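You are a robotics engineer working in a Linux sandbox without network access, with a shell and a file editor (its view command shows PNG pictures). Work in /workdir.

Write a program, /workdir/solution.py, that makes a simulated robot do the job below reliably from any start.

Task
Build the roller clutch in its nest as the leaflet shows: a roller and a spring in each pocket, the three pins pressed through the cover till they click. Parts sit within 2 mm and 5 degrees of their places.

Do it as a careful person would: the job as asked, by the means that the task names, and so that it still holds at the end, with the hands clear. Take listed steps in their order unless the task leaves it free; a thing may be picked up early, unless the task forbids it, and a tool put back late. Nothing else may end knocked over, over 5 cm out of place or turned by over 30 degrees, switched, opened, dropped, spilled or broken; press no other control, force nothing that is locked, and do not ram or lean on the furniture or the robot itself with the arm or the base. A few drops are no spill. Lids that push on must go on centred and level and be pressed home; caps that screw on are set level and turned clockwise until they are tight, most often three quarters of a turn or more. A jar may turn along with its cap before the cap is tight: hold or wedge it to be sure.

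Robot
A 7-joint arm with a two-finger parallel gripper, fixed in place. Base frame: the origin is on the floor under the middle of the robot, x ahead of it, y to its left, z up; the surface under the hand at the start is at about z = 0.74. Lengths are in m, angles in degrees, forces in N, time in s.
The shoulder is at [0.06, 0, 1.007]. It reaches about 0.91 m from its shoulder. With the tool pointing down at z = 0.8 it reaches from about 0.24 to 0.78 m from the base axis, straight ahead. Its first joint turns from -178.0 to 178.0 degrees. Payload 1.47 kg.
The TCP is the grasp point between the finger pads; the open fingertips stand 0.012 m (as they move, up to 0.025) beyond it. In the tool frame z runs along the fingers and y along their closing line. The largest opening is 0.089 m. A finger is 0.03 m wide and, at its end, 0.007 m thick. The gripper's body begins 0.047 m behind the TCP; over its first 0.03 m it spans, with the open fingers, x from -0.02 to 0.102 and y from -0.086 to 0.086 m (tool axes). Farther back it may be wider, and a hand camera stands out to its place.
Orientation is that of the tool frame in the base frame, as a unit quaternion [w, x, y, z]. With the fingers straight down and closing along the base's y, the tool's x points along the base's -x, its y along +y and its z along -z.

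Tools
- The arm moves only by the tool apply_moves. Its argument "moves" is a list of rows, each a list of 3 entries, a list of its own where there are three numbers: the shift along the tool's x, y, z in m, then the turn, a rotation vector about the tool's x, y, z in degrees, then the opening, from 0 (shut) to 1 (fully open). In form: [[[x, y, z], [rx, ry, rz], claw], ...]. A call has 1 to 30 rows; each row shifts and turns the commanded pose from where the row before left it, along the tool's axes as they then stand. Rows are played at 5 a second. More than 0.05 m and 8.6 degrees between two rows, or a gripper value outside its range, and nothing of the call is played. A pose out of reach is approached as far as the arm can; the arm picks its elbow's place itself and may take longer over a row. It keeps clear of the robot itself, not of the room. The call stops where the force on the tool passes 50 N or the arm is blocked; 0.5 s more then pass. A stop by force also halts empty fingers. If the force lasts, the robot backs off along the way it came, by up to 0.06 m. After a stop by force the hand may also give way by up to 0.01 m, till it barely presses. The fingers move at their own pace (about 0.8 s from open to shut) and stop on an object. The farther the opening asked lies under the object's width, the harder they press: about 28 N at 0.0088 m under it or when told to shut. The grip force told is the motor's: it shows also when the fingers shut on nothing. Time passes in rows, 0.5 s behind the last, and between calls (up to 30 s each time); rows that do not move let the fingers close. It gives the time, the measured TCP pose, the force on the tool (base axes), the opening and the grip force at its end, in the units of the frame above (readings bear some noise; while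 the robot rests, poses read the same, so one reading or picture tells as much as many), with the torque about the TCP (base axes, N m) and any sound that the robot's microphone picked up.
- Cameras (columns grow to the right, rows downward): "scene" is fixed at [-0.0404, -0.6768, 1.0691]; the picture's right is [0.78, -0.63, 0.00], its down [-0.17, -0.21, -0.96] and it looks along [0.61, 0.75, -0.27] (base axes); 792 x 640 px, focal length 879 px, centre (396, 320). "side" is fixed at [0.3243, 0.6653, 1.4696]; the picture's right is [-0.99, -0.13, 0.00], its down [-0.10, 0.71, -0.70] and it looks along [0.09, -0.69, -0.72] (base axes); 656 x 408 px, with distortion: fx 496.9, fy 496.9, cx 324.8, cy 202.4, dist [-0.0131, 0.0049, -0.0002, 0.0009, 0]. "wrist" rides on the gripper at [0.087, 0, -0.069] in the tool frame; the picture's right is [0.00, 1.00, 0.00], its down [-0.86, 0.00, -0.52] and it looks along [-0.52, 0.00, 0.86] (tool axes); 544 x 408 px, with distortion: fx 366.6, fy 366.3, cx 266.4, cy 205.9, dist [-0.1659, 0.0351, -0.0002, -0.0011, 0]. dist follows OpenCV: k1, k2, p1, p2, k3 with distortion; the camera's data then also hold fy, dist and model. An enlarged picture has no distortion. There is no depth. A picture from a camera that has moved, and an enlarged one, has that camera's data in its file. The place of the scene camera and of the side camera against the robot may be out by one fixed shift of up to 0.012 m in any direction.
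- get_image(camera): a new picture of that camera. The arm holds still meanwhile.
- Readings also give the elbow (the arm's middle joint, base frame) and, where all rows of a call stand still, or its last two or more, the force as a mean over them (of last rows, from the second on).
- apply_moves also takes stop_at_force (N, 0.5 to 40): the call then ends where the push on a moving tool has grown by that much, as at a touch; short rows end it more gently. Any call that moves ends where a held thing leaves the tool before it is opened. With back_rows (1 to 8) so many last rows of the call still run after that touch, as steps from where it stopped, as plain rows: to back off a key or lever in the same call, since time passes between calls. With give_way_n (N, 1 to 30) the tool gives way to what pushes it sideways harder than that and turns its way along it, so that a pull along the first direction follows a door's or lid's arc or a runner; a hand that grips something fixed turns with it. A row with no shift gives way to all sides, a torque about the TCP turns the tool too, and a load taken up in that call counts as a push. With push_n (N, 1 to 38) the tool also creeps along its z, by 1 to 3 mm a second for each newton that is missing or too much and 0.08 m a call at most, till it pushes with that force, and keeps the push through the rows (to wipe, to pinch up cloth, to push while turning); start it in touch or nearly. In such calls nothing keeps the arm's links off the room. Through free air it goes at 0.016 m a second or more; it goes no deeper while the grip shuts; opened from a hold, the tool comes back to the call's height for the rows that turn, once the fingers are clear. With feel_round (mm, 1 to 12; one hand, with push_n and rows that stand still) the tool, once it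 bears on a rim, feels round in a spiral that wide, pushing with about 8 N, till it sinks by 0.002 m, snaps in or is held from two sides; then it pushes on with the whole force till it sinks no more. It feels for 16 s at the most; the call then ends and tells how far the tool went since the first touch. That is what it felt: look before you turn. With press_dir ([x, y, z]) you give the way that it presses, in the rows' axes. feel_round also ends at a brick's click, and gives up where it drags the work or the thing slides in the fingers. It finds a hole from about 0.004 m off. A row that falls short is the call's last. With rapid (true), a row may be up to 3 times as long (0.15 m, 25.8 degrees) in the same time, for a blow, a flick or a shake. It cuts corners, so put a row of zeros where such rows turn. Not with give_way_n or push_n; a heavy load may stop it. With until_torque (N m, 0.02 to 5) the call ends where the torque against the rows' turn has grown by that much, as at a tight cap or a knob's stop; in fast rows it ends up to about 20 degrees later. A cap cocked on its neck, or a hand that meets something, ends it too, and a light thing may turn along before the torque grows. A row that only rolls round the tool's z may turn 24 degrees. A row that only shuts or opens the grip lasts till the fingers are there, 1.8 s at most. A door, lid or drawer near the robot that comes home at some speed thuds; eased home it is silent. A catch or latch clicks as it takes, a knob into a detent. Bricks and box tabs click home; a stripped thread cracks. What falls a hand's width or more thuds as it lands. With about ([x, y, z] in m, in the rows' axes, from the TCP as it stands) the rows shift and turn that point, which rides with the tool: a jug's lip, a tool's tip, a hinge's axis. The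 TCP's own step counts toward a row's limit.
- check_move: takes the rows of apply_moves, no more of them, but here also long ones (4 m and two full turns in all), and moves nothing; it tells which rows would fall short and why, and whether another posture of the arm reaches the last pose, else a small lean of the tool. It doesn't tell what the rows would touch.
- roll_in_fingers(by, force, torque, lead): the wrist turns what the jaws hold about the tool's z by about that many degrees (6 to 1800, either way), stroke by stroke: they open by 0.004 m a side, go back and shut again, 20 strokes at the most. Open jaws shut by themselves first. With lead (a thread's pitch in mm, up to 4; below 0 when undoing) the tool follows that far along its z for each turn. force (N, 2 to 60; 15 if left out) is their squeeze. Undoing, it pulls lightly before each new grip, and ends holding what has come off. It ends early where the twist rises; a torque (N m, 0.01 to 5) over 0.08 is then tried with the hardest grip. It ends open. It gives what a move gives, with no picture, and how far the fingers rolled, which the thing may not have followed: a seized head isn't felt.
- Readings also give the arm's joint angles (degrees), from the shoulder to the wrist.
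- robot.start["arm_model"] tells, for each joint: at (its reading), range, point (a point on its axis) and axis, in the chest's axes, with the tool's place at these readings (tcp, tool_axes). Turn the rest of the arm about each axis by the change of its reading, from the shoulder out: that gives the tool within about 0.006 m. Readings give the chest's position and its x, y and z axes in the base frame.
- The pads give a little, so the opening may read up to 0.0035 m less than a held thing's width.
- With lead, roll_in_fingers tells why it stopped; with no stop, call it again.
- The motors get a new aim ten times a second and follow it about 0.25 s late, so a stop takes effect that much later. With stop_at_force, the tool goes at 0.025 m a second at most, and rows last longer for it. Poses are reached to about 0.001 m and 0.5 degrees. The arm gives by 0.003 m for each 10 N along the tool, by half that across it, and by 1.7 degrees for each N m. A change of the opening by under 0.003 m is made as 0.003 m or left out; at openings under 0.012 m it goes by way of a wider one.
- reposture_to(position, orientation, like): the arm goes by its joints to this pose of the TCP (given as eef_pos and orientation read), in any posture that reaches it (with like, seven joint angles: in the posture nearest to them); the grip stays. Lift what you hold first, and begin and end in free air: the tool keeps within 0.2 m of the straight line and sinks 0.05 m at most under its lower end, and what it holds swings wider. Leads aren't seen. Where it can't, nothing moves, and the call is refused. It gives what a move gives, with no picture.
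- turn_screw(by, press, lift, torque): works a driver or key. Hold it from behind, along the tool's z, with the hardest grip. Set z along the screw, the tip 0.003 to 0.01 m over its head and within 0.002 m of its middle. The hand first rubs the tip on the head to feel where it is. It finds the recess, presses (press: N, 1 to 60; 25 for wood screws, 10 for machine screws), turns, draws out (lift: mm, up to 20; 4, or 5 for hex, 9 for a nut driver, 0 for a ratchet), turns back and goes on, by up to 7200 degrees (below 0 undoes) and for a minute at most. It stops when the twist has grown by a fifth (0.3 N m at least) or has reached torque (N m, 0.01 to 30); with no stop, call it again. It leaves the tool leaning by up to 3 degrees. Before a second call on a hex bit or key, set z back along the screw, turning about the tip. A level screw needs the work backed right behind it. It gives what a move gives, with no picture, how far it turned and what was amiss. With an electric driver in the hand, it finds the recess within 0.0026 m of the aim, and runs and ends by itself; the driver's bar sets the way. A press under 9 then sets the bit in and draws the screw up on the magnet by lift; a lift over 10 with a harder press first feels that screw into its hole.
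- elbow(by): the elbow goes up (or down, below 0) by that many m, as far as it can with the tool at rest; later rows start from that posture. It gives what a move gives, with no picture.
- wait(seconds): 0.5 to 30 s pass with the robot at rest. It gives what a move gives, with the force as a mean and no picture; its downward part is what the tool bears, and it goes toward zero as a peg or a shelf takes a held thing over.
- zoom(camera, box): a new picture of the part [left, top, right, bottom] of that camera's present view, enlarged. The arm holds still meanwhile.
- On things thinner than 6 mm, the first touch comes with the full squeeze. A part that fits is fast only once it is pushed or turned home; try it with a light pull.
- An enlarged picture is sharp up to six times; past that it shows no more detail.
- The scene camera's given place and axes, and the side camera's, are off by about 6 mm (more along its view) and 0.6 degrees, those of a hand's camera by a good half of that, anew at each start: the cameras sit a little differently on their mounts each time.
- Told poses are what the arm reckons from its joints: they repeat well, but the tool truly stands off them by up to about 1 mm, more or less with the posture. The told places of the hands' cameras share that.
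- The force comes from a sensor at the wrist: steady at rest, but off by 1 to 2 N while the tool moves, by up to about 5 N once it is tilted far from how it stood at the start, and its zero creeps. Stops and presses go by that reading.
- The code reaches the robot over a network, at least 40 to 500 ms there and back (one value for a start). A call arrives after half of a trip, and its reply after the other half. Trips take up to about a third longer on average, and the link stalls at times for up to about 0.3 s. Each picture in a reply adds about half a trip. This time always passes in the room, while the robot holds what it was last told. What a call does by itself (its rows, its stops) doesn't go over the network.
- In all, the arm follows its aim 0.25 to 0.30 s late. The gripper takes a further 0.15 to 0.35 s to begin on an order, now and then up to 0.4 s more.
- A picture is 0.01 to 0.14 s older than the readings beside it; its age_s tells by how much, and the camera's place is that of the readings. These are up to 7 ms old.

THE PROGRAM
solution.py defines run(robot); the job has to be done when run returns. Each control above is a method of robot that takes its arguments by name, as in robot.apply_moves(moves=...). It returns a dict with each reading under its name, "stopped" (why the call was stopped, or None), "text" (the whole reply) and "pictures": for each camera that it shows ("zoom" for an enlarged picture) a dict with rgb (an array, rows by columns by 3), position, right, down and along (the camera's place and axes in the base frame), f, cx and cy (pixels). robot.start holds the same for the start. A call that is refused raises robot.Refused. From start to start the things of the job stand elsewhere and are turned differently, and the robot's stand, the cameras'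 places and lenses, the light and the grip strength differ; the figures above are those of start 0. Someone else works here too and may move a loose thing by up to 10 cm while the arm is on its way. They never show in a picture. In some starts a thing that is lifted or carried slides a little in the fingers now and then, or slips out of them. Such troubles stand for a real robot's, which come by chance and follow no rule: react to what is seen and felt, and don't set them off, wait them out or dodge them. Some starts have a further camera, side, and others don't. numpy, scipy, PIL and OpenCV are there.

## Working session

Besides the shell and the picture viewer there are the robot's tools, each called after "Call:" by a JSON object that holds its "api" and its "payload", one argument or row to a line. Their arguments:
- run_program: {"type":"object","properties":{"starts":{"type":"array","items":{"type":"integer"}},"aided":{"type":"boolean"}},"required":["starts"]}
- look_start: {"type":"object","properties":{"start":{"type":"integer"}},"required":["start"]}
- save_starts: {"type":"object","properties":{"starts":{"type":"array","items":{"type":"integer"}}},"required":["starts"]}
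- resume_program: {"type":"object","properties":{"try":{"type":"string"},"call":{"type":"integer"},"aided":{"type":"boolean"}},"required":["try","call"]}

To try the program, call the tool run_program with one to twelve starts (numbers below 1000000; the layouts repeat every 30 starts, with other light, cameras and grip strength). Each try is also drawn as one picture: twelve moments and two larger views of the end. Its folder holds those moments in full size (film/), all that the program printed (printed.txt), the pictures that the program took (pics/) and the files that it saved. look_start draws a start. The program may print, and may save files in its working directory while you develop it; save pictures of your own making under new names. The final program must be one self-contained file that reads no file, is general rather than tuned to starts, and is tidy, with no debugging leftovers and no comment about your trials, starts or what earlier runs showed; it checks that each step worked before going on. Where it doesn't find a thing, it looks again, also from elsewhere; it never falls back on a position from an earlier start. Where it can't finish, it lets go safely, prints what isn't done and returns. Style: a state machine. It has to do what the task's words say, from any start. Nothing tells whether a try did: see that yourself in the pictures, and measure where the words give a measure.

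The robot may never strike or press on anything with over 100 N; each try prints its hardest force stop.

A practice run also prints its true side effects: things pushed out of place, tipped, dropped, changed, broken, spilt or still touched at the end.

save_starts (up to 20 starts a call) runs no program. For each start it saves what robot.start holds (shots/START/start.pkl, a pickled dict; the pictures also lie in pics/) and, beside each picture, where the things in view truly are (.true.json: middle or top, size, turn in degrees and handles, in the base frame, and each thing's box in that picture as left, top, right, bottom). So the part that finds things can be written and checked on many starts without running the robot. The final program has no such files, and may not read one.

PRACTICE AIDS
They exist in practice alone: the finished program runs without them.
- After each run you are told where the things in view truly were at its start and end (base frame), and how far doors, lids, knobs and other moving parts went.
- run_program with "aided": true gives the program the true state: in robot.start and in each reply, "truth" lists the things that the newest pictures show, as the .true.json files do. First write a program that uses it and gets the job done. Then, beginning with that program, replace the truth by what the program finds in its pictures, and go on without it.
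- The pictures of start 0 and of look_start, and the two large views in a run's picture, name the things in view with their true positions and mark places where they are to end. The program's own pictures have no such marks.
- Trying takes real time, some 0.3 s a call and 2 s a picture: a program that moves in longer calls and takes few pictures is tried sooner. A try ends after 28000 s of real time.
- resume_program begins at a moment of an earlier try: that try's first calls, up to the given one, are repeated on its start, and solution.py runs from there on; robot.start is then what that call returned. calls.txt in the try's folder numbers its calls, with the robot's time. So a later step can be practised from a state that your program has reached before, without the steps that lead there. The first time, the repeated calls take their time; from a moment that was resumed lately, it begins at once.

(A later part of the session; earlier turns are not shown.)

View /workdir/pics/m_scene0.png

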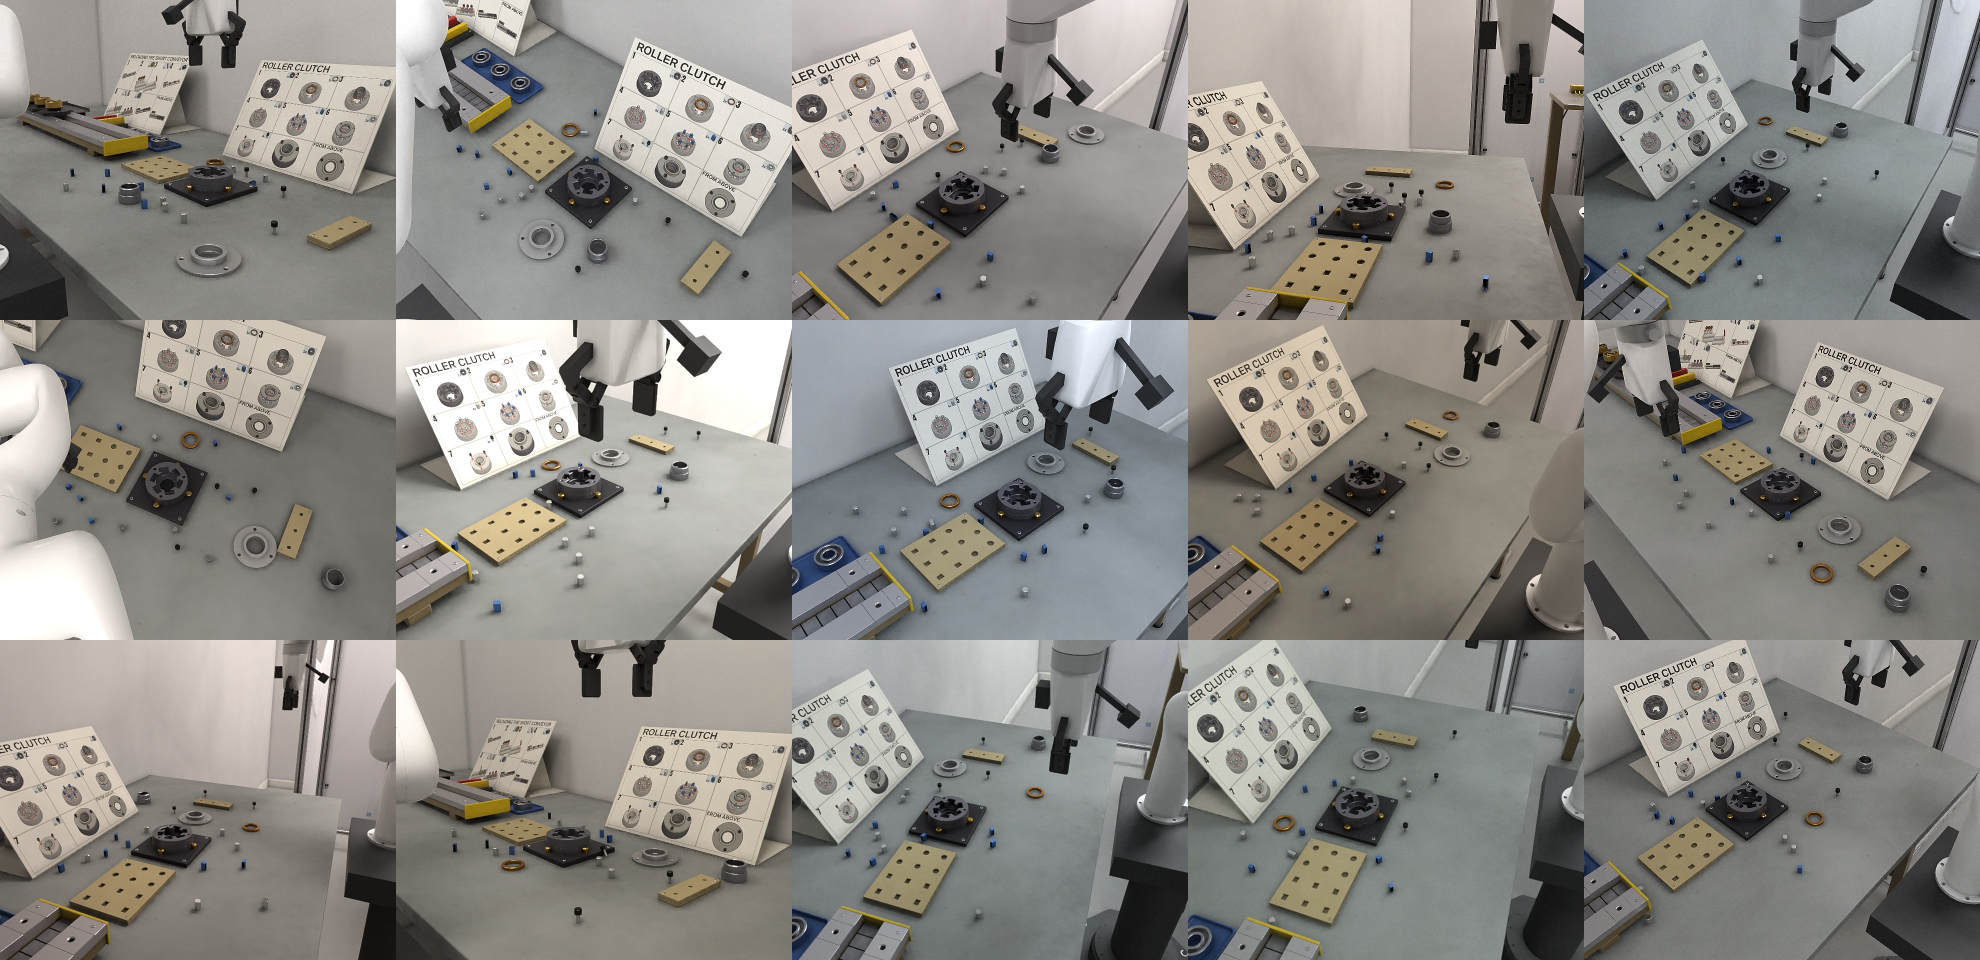

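View /workdir/pics/m_scene1.png

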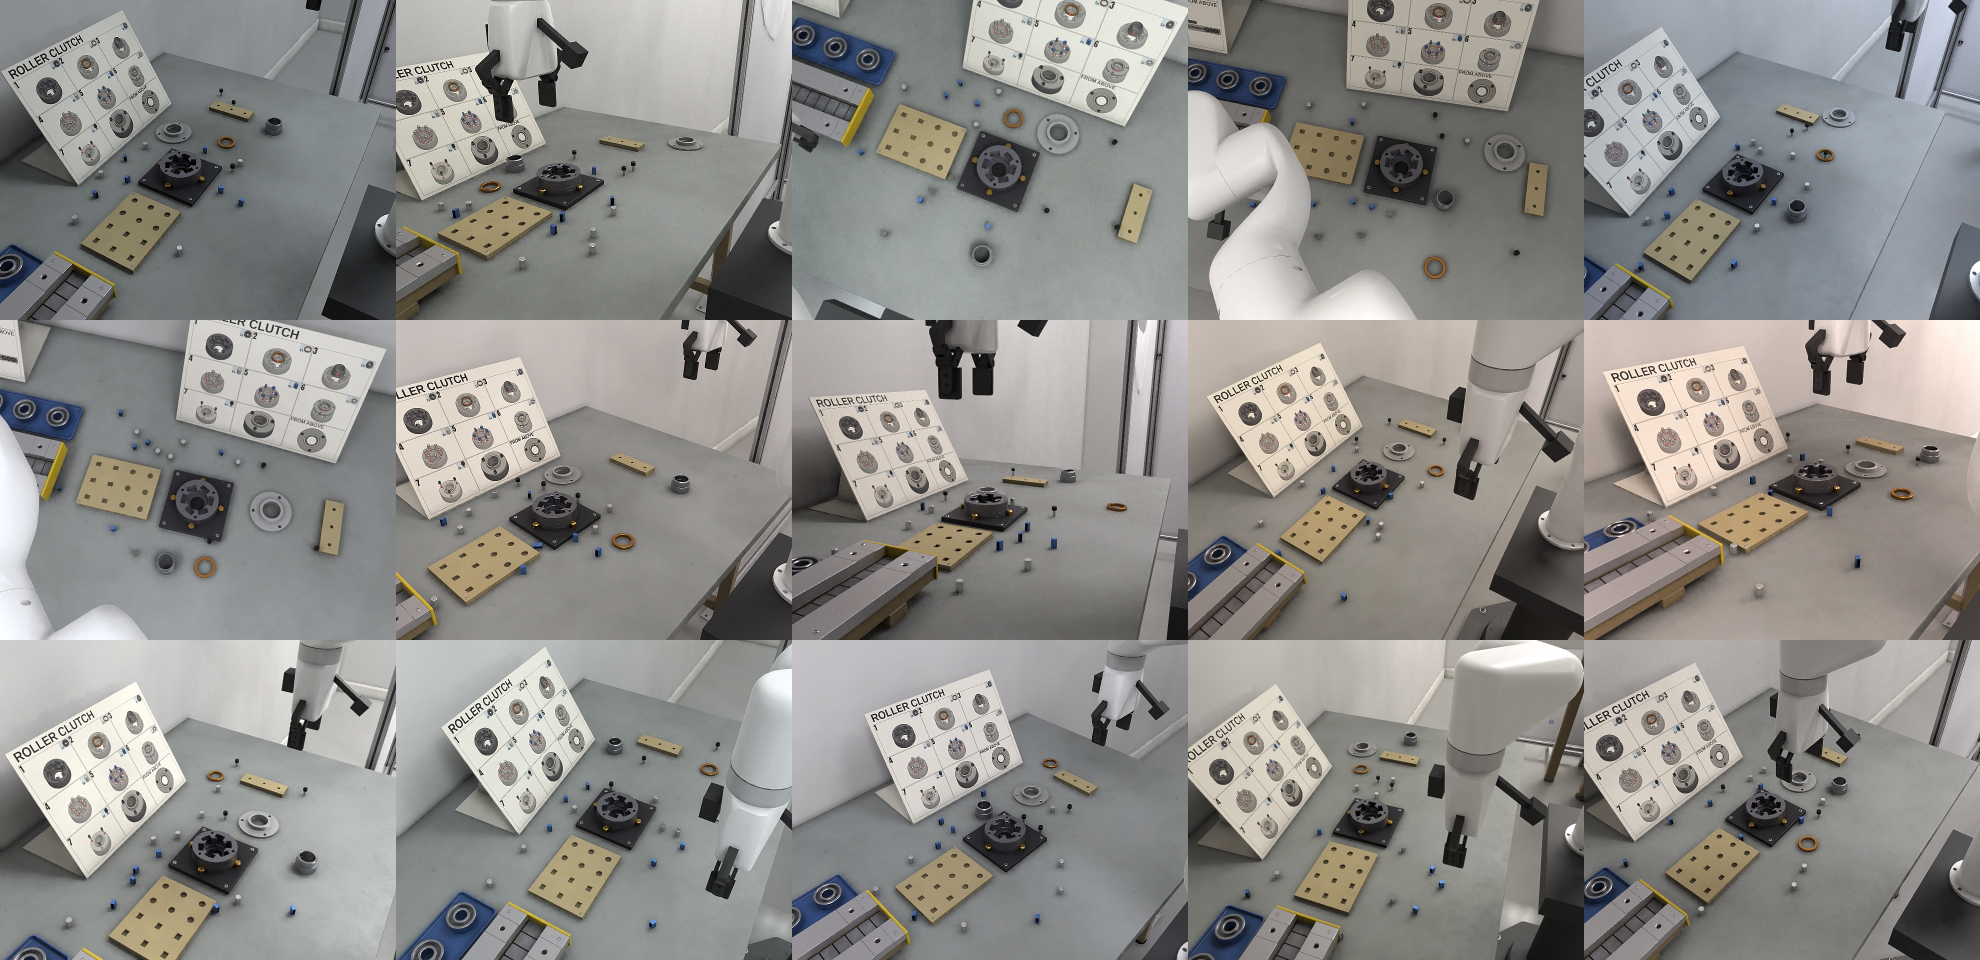

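```bash
cd /workdir; cat > solution.py <<'E'
import numpy as np, pickle
def run(robot):
    print(dir(robot))
    print(robot.start.get('truth'))
    for box in ([470,120,792,380],[490,135,600,215],[580,140,690,225],[680,145,792,235],[470,195,580,275],[550,200,660,290],[640,205,760,300],[450,255,560,335],[520,265,630,350],[610,275,730,370],[340,300,520,420],[340,470,500,570],[220,350,310,420],[520,430,580,480]):
        r=robot.zoom(camera='scene',box=box)
        p=r['pictures']['zoom']
        print({k:(v.shape if k=='rgb' else v) for k,v in p.items()}, r.keys())
    print(r['text'])
E
```

```text
(no output)
```

Call:
{"api": "run_program", "payload": {
  "starts": [0],
  "aided": true
}}

```text
start 0: the program ran to its end; ended at 3 s after 14 calls; force stops 0; side effects: none; picture: runs/003_start0/film.png
truly, at the start (base frame, m): clutch roller middle [0.317, 0.222, 0.749], turned -149.0 degrees; accordion spring middle [0.376, 0.159, 0.749], turned 69.0 degrees; clutch roller middle [0.413, -0.085, 0.749], turned -8.0 degrees; accordion spring middle [0.438, 0.256, 0.749], turned 114.0 degrees; clutch roller middle [0.704, -0.021, 0.749], turned -51.0 degrees; accordion spring middle [0.446, 0.115, 0.749], turned -172.0 degrees; clutch roller middle [0.433, 0.01, 0.749], turned 178.0 degrees; accordion spring middle [0.373, 0.315, 0.749], turned -97.0 degrees; clutch roller middle [0.417, -0.019, 0.749], turned -21.0 degrees; accordion spring middle [0.395, 0.021, 0.749], turned -19.0 degrees; clutch roller middle [0.697, 0.079, 0.749], turned 12.0 degrees; accordion spring middle [0.661, -0.02, 0.745], turned -173.0 degrees; bronze thrust ring middle [0.715, 0.169, 0.744], turned -180.0 degrees; inner race middle [0.394, 0.075,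 0.757], turned 84.0 degrees; clutch cover middle [0.355, -0.223, 0.748], turned -12.0 degrees; locking pin middle [0.502, -0.225, 0.752], turned 108.0 degrees
truly, at the end (base frame, m): clutch roller middle [0.317, 0.222, 0.749], turned -149.0 degrees; accordion spring middle [0.376, 0.159, 0.749], turned 69.0 degrees; clutch roller middle [0.413, -0.085, 0.749], turned -8.0 degrees; accordion spring middle [0.438, 0.256, 0.749], turned 114.0 degrees; clutch roller middle [0.704, -0.021, 0.749], turned -51.0 degrees; accordion spring middle [0.446, 0.115, 0.749], turned -172.0 degrees; clutch roller middle [0.433, 0.01, 0.749], turned 178.0 degrees; accordion spring middle [0.373, 0.315, 0.749], turned -97.0 degrees; clutch roller middle [0.417, -0.019, 0.749], turned -21.0 degrees; accordion spring middle [0.395, 0.021, 0.749], turned -19.0 degrees; clutch roller middle [0.697, 0.079, 0.749], turned 12.0 degrees; accordion spring middle [0.661, -0.02, 0.745], turned -173.0 degrees; bronze thrust ring middle [0.715, 0.169, 0.744], turned -180.0 degrees; inner race middle [0.394, 0.075, 0.757], turned 84.0 degrees; clutch cover middle [0.355, -0.223, 0.748], turned -12.0 degrees; locking pin middle [0.502, -0.225, 0.752], turned 108.0 degrees
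    ]), 'down': array([-0.1691, -0.2086, -0.9633]), 'along': array([ 0.6065,  0.7484, -0.2686]), 'f': 6330.2, 'cx': -388.8, 'cy': 500.0, 'age_s': 0.086, 'rgb': (640, 792, 3)} dict_keys(['stopped', 'text', '7.20 times; it has an f, cx and cy of its own', 'truth', 'pictures'])
{'position': array([-0.0404, -0.6768,  1.0691]), 'right': array([ 0.7769, -0.6296,  0.    ]), 'down': array([-0.1691, -0.2086, -0.9633]), 'along': array([ 0.6065,  0.7484, -0.2686]), 'f': 6330.2, 'cx': -892.8, 'cy': 410.0, 'age_s': 0.076, 'rgb': (640, 792, 3)} dict_keys(['stopped', 'text', '7.20 times; it has an f, cx and cy of its own', 'truth', 'pictures'])
{'position': array([-0.0404, -0.6768,  1.0691]), 'right': array([ 0.7769, -0.6296,  0.    ]), 'down': array([-0.1691, -0.2086, -0.9633]), 'along': array([ 0.6065,  0.7484, -0.2686]), 'f': 5802.7, 'cx': -1412.4, 'cy': 303.5, 'age_s': 0.076, 'rgb': (640, 792, 3)} dict_keys(['stopped', 'text', '6.60 times; it has an f, cx and cy of its own', 'truth', 'pictures'])
{'position': array([-0.0404, -0.6768,  1.0691]), 'right': array([ 0.7769, -0.6296,  0.    ]), 'down': array([-0.1691, -0.2086, -0.9633]), 'along': array([ 0.6065,  0.7484, -0.2686]), 'f': 3868.4, 'cx': 246.4, 'cy': 144.0, 'age_s': 0.127, 'rgb': (640, 792, 3)} dict_keys(['stopped', 'text', '4.40 times; it has an f, cx and cy of its own', 'truth', 'pictures'])
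{'position': array([-0.0404, -0.6768,  1.0691]), 'right': array([ 0.7769, -0.6296,  0.    ]), 'down': array([-0.1691, -0.2086, -0.9633]), 'along': array([ 0.6065,  0.7484, -0.2686]), 'f': 4352.0, 'cx': 277.2, 'cy': -670.0, 'age_s': 0.07, 'rgb': (640, 792, 3)} dict_keys(['stopped', 'text', '4.95 times; it has an f, cx and cy of its own', 'truth', 'pictures'])
{'position': array([-0.0404, -0.6768,  1.0691]), 'right': array([ 0.7769, -0.6296,  0.    ]), 'down': array([-0.1691, -0.2086, -0.9633]), 'along': array([ 0.6065,  0.7484, -0.2686]), 'f': 7736.9, 'cx': 1548.8, 'cy': -252.0, 'age_s': 0.127, 'rgb': (640, 792, 3)} dict_keys(['stopped', 'text', '8.80 times; it has an f, cx and cy of its own', 'truth', 'pictures'])
{'position': array([-0.0404, -0.6768,  1.0691]), 'right': array([ 0.7769, -0.6296,  0.    ]), 'down': array([-0.1691, -0.2086, -0.9633]), 'along': array([ 0.6065,  0.7484, -0.2686]), 'f': 11253.7, 'cx': -1575.2, 'cy': -1408.0, 'age_s': 0.128, 'rgb': (640, 792, 3)} dict_keys(['stopped', 'text', '12.80 times; it has an f, cx and cy of its own', 'truth', 'pictures'])
12.80 times; it has an f, cx and cy of its own
```

```bash
cd /workdir; ls -R runs | head -60; head -c 2500 runs/003_start0/printed.txt; cat runs/003_start0/calls.txt | head -5
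```

```text
runs:
003_start0

runs/003_start0:
calls.txt
film
film.png
pics
printed.txt
solution.py

runs/003_start0/film:
00_0s.png
01_0s.png
02_0s.png
03_0s.png
04_0s.png
05_0s.png
06_3s.png
07_3s.png
08_3s.png
09_3s.png
10_3s.png
11_3s.png

runs/003_start0/pics:
000_scene.json
000_scene.png
000_side.json
000_side.png
000_wrist.json
000_wrist.png
001_zoom.json
001_zoom.png
002_zoom.json
002_zoom.png
003_zoom.json
003_zoom.png
004_zoom.json
004_zoom.png
005_zoom.json
005_zoom.png
006_zoom.json
006_zoom.png
007_zoom.json
007_zoom.png
008_zoom.json
008_zoom.png
009_zoom.json
009_zoom.png
010_zoom.json
010_zoom.png
011_zoom.json
011_zoom.png
012_zoom.json
012_zoom.png
013_zoom.json
013_zoom.png
014_zoom.json
014_zoom.png
['Refused', '__class__', '__delattr__', '__dict__', '__dir__', '__doc__', '__eq__', '__firstlineno__', '__format__', '__ge__', '__getattr__', '__getattribute__', '__getstate__', '__gt__', '__hash__', '__init__', '__init_subclass__', '__le__', '__lt__', '__module__', '__ne__', '__new__', '__reduce__', '__reduce_ex__', '__repr__', '__setattr__', '__sizeof__', '__static_attributes__', '__str__', '__subclasshook__', '__weakref__', '_answer', '_n', 'start']
[{'name': 'clutch roller', 'centre': [0.317, 0.222, 0.749], 'size': [0.012, 0.012, 0.019], 'yaw': -149.0, 'tilt': 0, 'foot_top_z': [0.74, 0.759]}, {'name': 'accordion spring', 'centre': [0.376, 0.159, 0.749], 'size': [0.011, 0.009, 0.019], 'yaw': 69.0, 'tilt': 0, 'foot_top_z': [0.74, 0.759]}, {'name': 'clutch roller', 'centre': [0.413, -0.085, 0.749], 'size': [0.012, 0.012, 0.019], 'yaw': -8.0, 'tilt': 0, 'foot_top_z': [0.74, 0.759]}, {'name': 'accordion spring', 'centre': [0.438, 0.256, 0.749], 'size': [0.011, 0.009, 0.019], 'yaw': 114.0, 'tilt': 0, 'foot_top_z': [0.74, 0.759]}, {'name': 'clutch roller', 'centre':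 [0.704, -0.021, 0.749], 'size': [0.012, 0.012, 0.019], 'yaw': -51.0, 'tilt': 0, 'foot_top_z': [0.74, 0.759]}, {'name': 'accordion spring', 'centre': [0.446, 0.115, 0.749], 'size': [0.011, 0.009, 0.019], 'yaw': -172.0, 'tilt': 0, 'foot_top_z': [0.74, 0.759]}, {'name': 'clutch roller', 'centre': [0.433, 0.01, 0.749], 'size': [0.012, 0.012, 0.019], 'yaw': 178.0, 'tilt': 0, 'foot_top_z': [0.74, 0.759]}, {'name': 'accordion spring', 'centre': [0.373, 0.315, 0.749], 'size': [0.011, 0.009, 0.019], 'yaw': -97.0, 'tilt': 0, 'foot_top_z': [0.74, 0.759]}, {'name': 'clutch roller', 'centre': [0.417, -0.019, 0.749], 'size': [0.012, 0.012, 0.019], 'yaw': -21.0, 'tilt': 0, 'foot_top_z': [0.74, 0.759]}, {'name': 'accordion spring', 'centre': [0.395, 0.021, 0.749], 'size': [0.011, 0.009, 0.019], 'yaw': -19.0, 'tilt': 0, 'foot_top_z': [0.74, 0.759]}, {'name': 'clutch roller', 'centre': [0.697, 0.079, 0.749], 'size': [0.012, 0.012, 0.019], 'yaw': 12.0, 'tilt': 0, 'foot_top_z': [0.74, 0.759]}, {'name': 'accordion spring', 'centre': [0.661, -0.02, 0.745], 'size': [0.011, 0.009, 0.019], 'yaw': -173.0, 'tilt': 90, 'foot_top_z': [0.74, 0.751]}, {'name': 'bronze thrust ring', 'centre': [0.715, 0.169, 0.744], 'size': [0.048, 0.048, 0.008], 'yaw': -180.0, 'tilt': 0, 'foot_top_z': [0.74, 0.748]}, {'name': 'inner race', 'centre': [0.394, 0.075, 0.757], 'size': [0.048, 0.048, 0.034], 'yaw': 84.0, 'tilt': 0, 'foot_top_z': [0.741 0.1 s zoom
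2 0.3 s zoom
3 0.5 s zoom
4 0.7 s zoom
5 0.9 s zoom
```

```bash
cd /workdir; cat > mont.py <<'E'
import sys,cv2,numpy as np
def mont(files,out,cols=3,w=640):
    ims=[]
    for f in files:
        im=cv2.imread(f) if isinstance(f,str) else f
        s=w/im.shape[1]
        im=cv2.resize(im,(w,int(im.shape[0]*s)),interpolation=cv2.INTER_AREA if s<1 else cv2.INTER_CUBIC)
        if isinstance(f,str): cv2.putText(im,f.split('/')[-1][:-4],(4,14),0,0.45,(0,255,255),1)
        ims.append(im)
    h=max(i.shape[0] for i in ims)
    ims=[np.pad(i,((0,h-i.shape[0]),(0,0),(0,0))) for i in ims]
    while len(ims)%cols: ims.append(np.zeros_like(ims[0]))
    cv2.imwrite(out,np.vstack([np.hstack(ims[i:i+cols]) for i in range(0,len(ims),cols)]))
if __name__=='__main__':
    mont(sys.argv[4:],sys.argv[1],int(sys.argv[2]),int(sys.argv[3]))
E
python3 mont.py pics/a.png 3 640 runs/003_start0/pics/00[2-9]_zoom.png runs/003_start0/pics/010_zoom.png;python3 mont.py pics/b.png 2 700 runs/003_start0/pics/01[1-4]_zoom.png
```

```text
(no output)
```

View /workdir/pics/a.png

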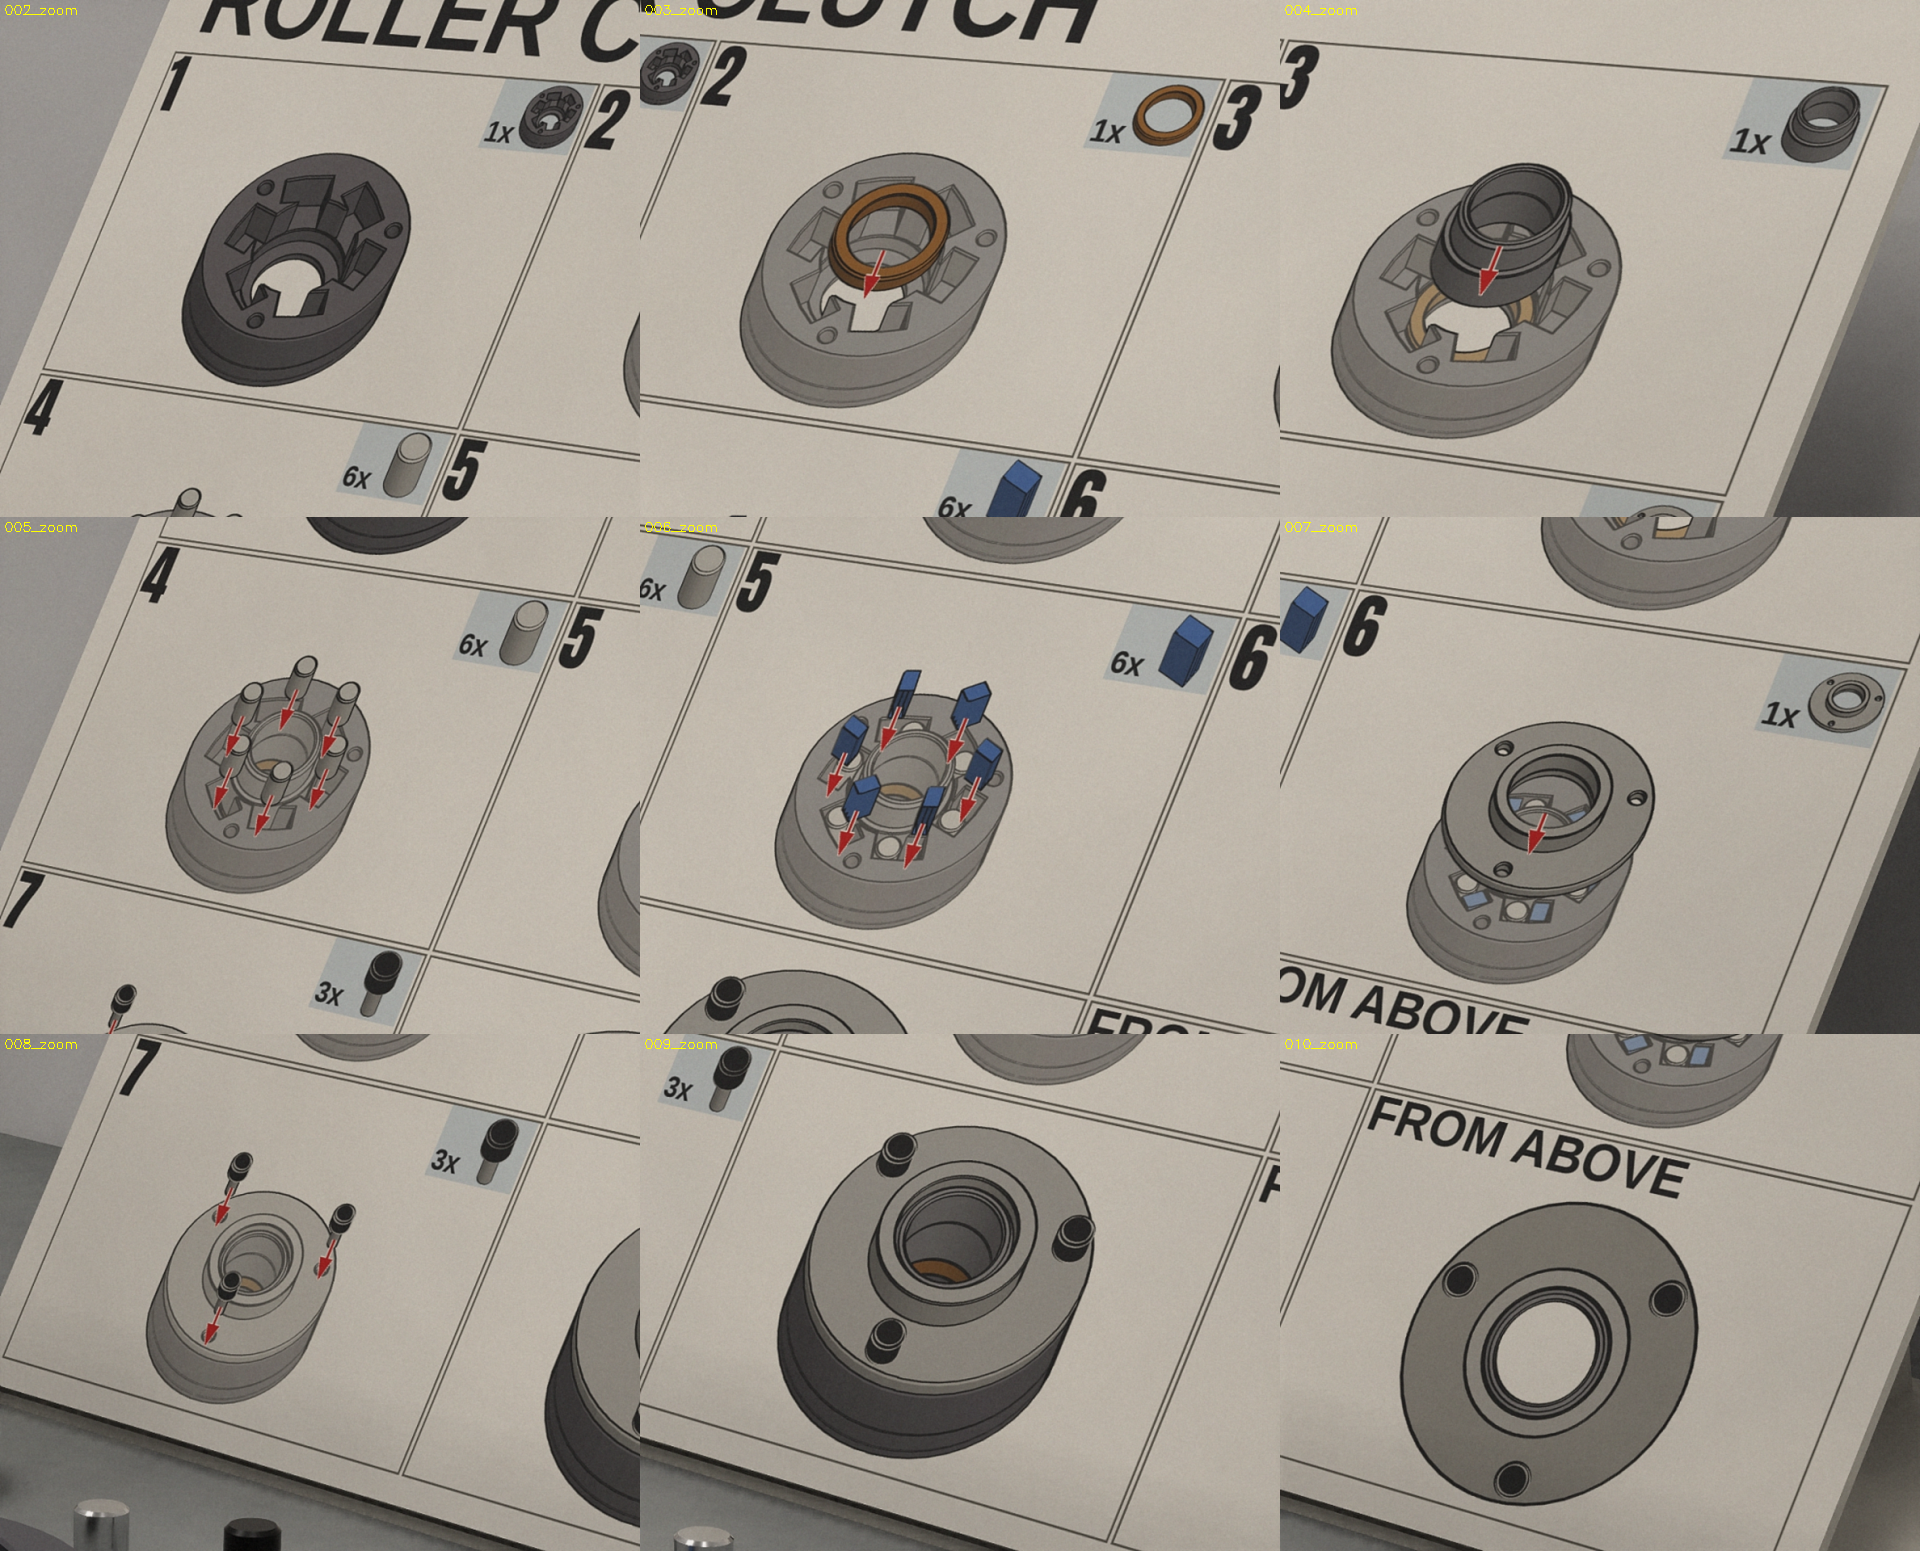

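View /workdir/pics/b.png

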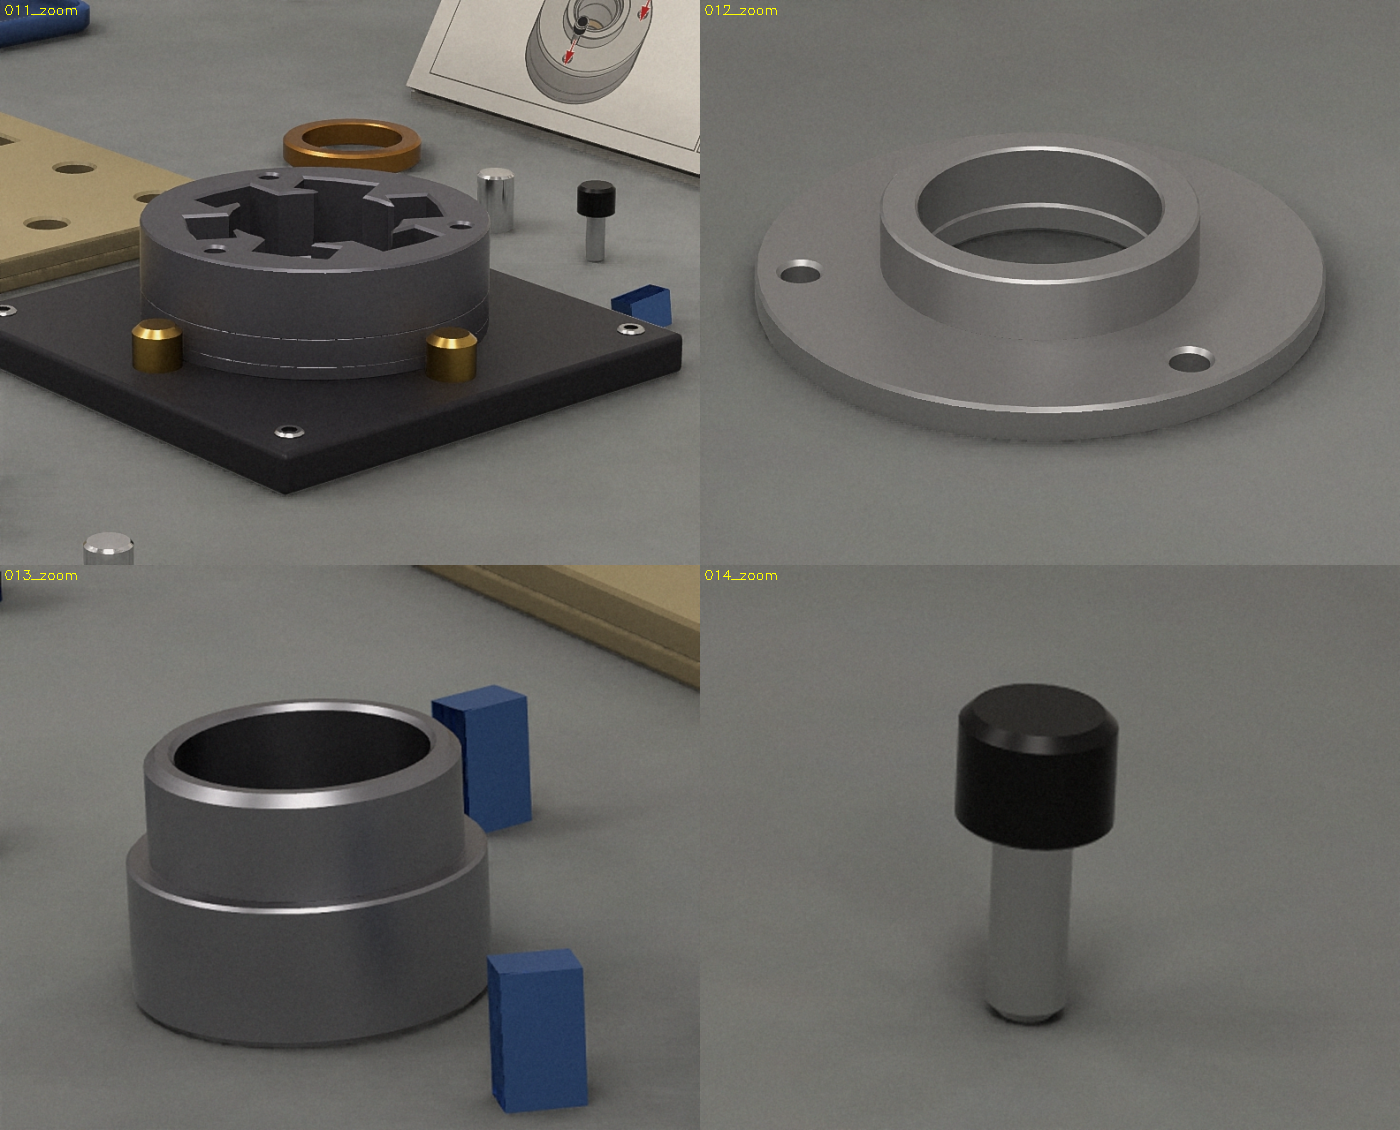

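```bash
cd /workdir; mkdir -p dev; cat > dev/base.py <<'E'
import numpy as np, cv2, pickle
from scipy.spatial.transform import Rotation as Rot

def quat_R(q):
    return Rot.from_quat([q[1],q[2],q[3],q[0]]).as_matrix()
def Rz(a): return Rot.from_euler('z',a,degrees=True).as_matrix()
def Ry(a): return Rot.from_euler('y',a,degrees=True).as_matrix()
def Rx(a): return Rot.from_euler('x',a,degrees=True).as_matrix()
DOWN=np.diag([-1.,1.,-1.])
def down(yaw=0,pitch=0): return Rz(yaw)@DOWN@Ry(pitch)
CAM_P=np.array([0.087,0,-0.069]); CAM_A=np.array([-0.5178,0,0.8555])
class Arm:
    def __init__(s,robot):
        s.r=robot; s.last=robot.start
        s.p=np.array(robot.start['eef_pos'],float); s.R=quat_R(robot.start['orientation']); s.g=min(1.0,robot.start['grip_width']/0.089); s.log=[]
    def meas(s): return np.array(s.last['eef_pos']),quat_R(s.last['orientation'])
    def rows(s,p,R,g,step=0.045,turn=8):
        rv=Rot.from_matrix(s.R.T@R).as_rotvec()
        n=int(max(1,np.ceil(np.linalg.norm(p-s.p)/step),np.ceil(np.degrees(np.linalg.norm(rv))/turn)))
        out=[];Rc=s.R
        for i in range(n):
            out.append([list(map(float,Rc.T@(p-s.p)/n)),list(map(float,np.degrees(rv)/n)),float(g)])
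            Rc=Rc@Rot.from_rotvec(rv/n).as_matrix()
        return out
    def go(s,p=None,R=None,g=None,step=0.045,turn=8,still=0,**kw):
        p=s.p if p is None else np.array(p,float); R=s.R if R is None else R; g=s.g if g is None else g
        rows=s.rows(p,R,g,step,turn)+[[[0,0,0],[0,0,0],float(g)]]*still
        for i in range(0,len(rows),30):
            s.last=s.r.apply_moves(moves=rows[i:i+30],**kw)
            if s.last['stopped']: break
        s.p,s.R,s.g=p,R,g
        mp,mR=s.meas()
        print('go',np.round(p,4),'err mm',np.round((mp-p)*1e3,2),'deg',np.round(np.degrees(Rot.from_matrix(mR@R.T).as_rotvec()),2),'F',s.last['ft_force'],'w',s.last['grip_width'],s.last['gripper_force'],'t',s.last['clock'],s.last['stopped'],s.last['joint angles'])
        if s.last['stopped']:
            print(s.last['text']); s.p,s.R=mp,mR
        return s.last
    def aim(s,target,dist,R):
        return s.go(np.array(target)-R@(CAM_P+CAM_A*dist),R)
    def zoom(s,box,cam='wrist',tag=''):
        r=s.r.zoom(camera=cam,box=[int(b) for b in box]); p=r['pictures']['zoom']
        s.log.append(dict(tag=tag,pic=p,eef=s.last['eef_pos'],ori=s.last['orientation'],w=s.last['grip_width'],box=box,joints=s.last['joint angles']))
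        return p
    def save(s,name='log.pkl'): pickle.dump(s.log,open(name,'wb'))
E
cat > dev/e1.py <<'E'
def run(robot):
    a=Arm(robot)
    w=robot.start['pictures']['wrist']
    d=w['along']+w['right']*(311-w['cx'])/w['f']+w['down']*(137-w['cy'])/w['f']
    H=w['position']+d*(0.785-w['position'][2])/d[2]
    print(H)
    r=a.aim(H,0.2,down(0,31.2)); print(r.keys(), r['pictures'].keys()); print(r['text'])
    a.zoom([0,0,544,408])
    a.zoom([266-136,206-102,266+136,206+102])
    for dx in (-1,1):
        for dy in (-1,1):
            a.zoom([266+dx*50-68,206+dy*48-51,266+dx*50+68,206+dy*48+51])
    for yaw in (-60,0,60):
        a.aim(H,0.18,down(yaw,0))
        a.zoom([266-136,206-102,266+136,206+102])
    for t in robot.start['truth']:
        if t['name'] in ('inner race','clutch cover') or t['centre'][1] in (0.021,0.01,-0.225):
            T=np.array(t['centre'])
            a.go(a.p*[1,1,0]+[0,0,0.92])
            a.aim(T,0.2,down(0,31.2))
            k=1 if t['name']=='clutch cover' else 0.5 if t['name']=='inner race' else 0.34
            a.zoom([266-136*k,206-102*k,266+136*k,206+102*k])
            a.aim(T,0.18,down(0,-15))
            a.zoom([266-136*k,206-102*k,266+136*k,206+102*k])
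    a.go(a.p+[0,0,0.05],down(0))
    for g in (1,0.5,0.2,0.0):
        a.go(g=g,still=4)
        a.zoom([0,0,544,408])
        a.zoom([266-68,290,266+68,392])
    a.save()
E
cat dev/base.py dev/e1.py > solution.py
```

```text
(no output)
```

Call:
{"api": "run_program", "payload": {
  "starts": [0],
  "aided": true
}}

```text
start 0: the program ran to its end; ended at 51 s after 51 calls; force stops 0; side effects: none; picture: runs/004_start0/film.png
truly, at the start (base frame, m): clutch roller middle [0.317, 0.222, 0.749], turned -149.0 degrees; accordion spring middle [0.376, 0.159, 0.749], turned 69.0 degrees; clutch roller middle [0.413, -0.085, 0.749], turned -8.0 degrees; accordion spring middle [0.438, 0.256, 0.749], turned 114.0 degrees; clutch roller middle [0.704, -0.021, 0.749], turned -51.0 degrees; accordion spring middle [0.446, 0.115, 0.749], turned -172.0 degrees; clutch roller middle [0.433, 0.01, 0.749], turned 178.0 degrees; accordion spring middle [0.373, 0.315, 0.749], turned -97.0 degrees; clutch roller middle [0.417, -0.019, 0.749], turned -21.0 degrees; accordion spring middle [0.395, 0.021, 0.749], turned -19.0 degrees; clutch roller middle [0.697, 0.079, 0.749], turned 12.0 degrees; accordion spring middle [0.661, -0.02, 0.745], turned -173.0 degrees; bronze thrust ring middle [0.715, 0.169, 0.744], turned -180.0 degrees; inner race middle [0.394, 0.075, 0.757], turned 84.0 degrees; clutch cover middle [0.355, -0.223, 0.748], turned -12.0 degrees; locking pin middle [0.502, -0.225, 0.752], turned 108.0 degrees
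truly, at the end (base frame, m): clutch roller middle [0.317, 0.222, 0.749], turned -149.0 degrees; accordion spring middle [0.376, 0.159, 0.749], turned 69.0 degrees; clutch roller middle [0.413, -0.085, 0.749], turned -8.0 degrees; accordion spring middle [0.438, 0.256, 0.749], turned 114.0 degrees; clutch roller middle [0.704, -0.021, 0.749], turned -51.0 degrees; accordion spring middle [0.446, 0.115, 0.749], turned -172.0 degrees; clutch roller middle [0.433, 0.01, 0.749], turned 178.0 degrees; accordion spring middle [0.373, 0.315, 0.749], turned -97.0 degrees; clutch roller middle [0.417, -0.019, 0.749], turned -21.0 degrees; accordion spring middle [0.395, 0.021, 0.749], turned -19.0 degrees; clutch roller middle [0.697, 0.079, 0.749], turned 12.0 degrees; accordion spring middle [0.661, -0.02, 0.745], turned -173.0 degrees; bronze thrust ring middle [0.715, 0.169, 0.744], turned -180.0 degrees; inner race middle [0.394, 0.075, 0.757], turned 84.0 degrees; clutch cover middle [0.355, -0.223, 0.748], turned -12.0 degrees; locking pin middle [0.502, -0.225, 0.752], turned 108.0 degrees
 0.1] w 0.0887 0.2 t 21.3 None [-107.6, -97.3, 67.3, 145.0, 81.0, 117.1, 87.7]
go [0.367 0.021 0.92 ] err mm [ 42.19 -78.    34.  ] deg [ 6.1  10.42 21.77] F [-0.2, -0.1, -0.4] w 0.0887 0.0 t 22.7 None [-115.3, -88.8, 56.0, 133.3, 70.3, 121.3, 87.7]
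go [0.4327 0.075  0.8529] err mm [  4.07 -52.7   31.79] deg [ 5.91 10.6  21.61] F [0.1, 0.2, -0.3] w 0.0887 0.0 t 24.6 None [-118.2, -96.5, 72.3, 96.9, 55.3, 132.4, 102.0]
go [0.366  0.075  0.8375] err mm [  6.59 -76.9   43.21] deg [ 5.78 10.19 21.61] F [0.1, 0.1, 0.1] w 0.0887 0.1 t 26.6 None [-96.2, -97.7, 63.2, 149.3, 77.4, 117.2, 94.9]
go [0.366 0.075 0.92 ] err mm [ 22.99 -82.4   41.6 ] deg [ 5.87 10.42 21.74] F [-0.1, 0.1, -0.2] w 0.0887 0.1 t 28.0 None [-104.0, -89.1, 52.8, 137.5, 67.1, 120.8, 94.2]
go [ 0.3937 -0.223   0.8439] err mm [113.27 -43.1   -2.91] deg [ 6.15 10.37 22.03] F [-0.2, 0.0, -0.4] w 0.0887 0.0 t 30.9 None [-161.1, -91.5, 81.9, 69.1, 55.3, 113.4, 95.1]
go [ 0.327  -0.223   0.8285] err mm [116.09 -66.6    8.31] deg [ 5.74 10.42 21.84] F [-0.1, 0.5, 0.0] w 0.0887 0.0 t 32.9 None [-152.6, -78.9, 83.8, 114.3, 80.4, 100.0, 71.7]
go [ 0.327 -0.223  0.92 ] err mm [133.69 -73.2    7.1 ] deg [ 5.78 10.77 21.62] F [-0.1, -0.1, 0.3] w 0.0887 0.1 t 34.3 None [-156.3, -73.1, 76.2, 104.1, 73.6, 107.4, 76.0]
go [ 0.5407 -0.225   0.8479] err mm [60.07 -7.1  -2.01] deg [ 7.87  0.13 20.9 ] F [-0.1, 0.0, -0.3] w 0.0887 0.0 t 36.8 None [-175.5, -81.2, 94.4, 39.8, 58.2, 115.6, 115.6]
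go [ 0.474  -0.225   0.8325] err mm [ 64.69 -28.9   -4.89] deg [ 7.93 -0.12 21.06] F [-0.1, 0.3, 0.0] w 0.0887 0.1 t 39.6 None [-152.0, -67.1, 94.9, 108.6, 84.6, 88.8, 80.7]
go [ 0.474  -0.225   0.8825] err mm [ 65.69 -35.6   -4.19] deg [ 7.61  0.12 21.1 ] F [-0.3, 0.1, -0.2] w 0.0887 0.0 t 41.6 None [-154.0, -69.4, 89.0, 95.1, 70.6, 96.5, 89.7]
go [ 0.474  -0.225   0.8825] err mm [ 65.69 -35.6   -4.19] deg [ 7.61  0.12 21.1 ] F [-0.3, 0.2, -0.2] w 0.0887 0.0 t 43.3 None [-154.0, -69.4, 89.0, 95.1, 70.6, 96.5, 89.7]
go [ 0.474  -0.225   0.8825] err mm [ 65.79 -35.6   -4.29] deg [ 7.84  0.35 21.1 ] F [-0.3, 0.1, -0.2] w 0.0441 0.1 t 45.9 None [-154.4, -69.4, 89.2, 94.6, 70.4, 96.8, 89.9]
go [ 0.474  -0.225   0.8825] err mm [ 65.79 -35.6   -4.29] deg [ 7.84  0.35 21.1 ] F [-0.3, 0.1, -0.2] w 0.0181 0.0 t 48.5 None [-154.4, -69.4, 89.2, 94.6, 70.4, 96.8, 89.9]
go [ 0.474  -0.225   0.8825] err mm [ 65.79 -35.6   -4.29] deg [ 7.84  0.35 21.1 ] F [-0.3, 0.1, -0.2] w 0.0 21.4 t 51.0 None [-154.4, -69.4, 89.2, 94.6, 70.4, 96.8, 89.9]
```

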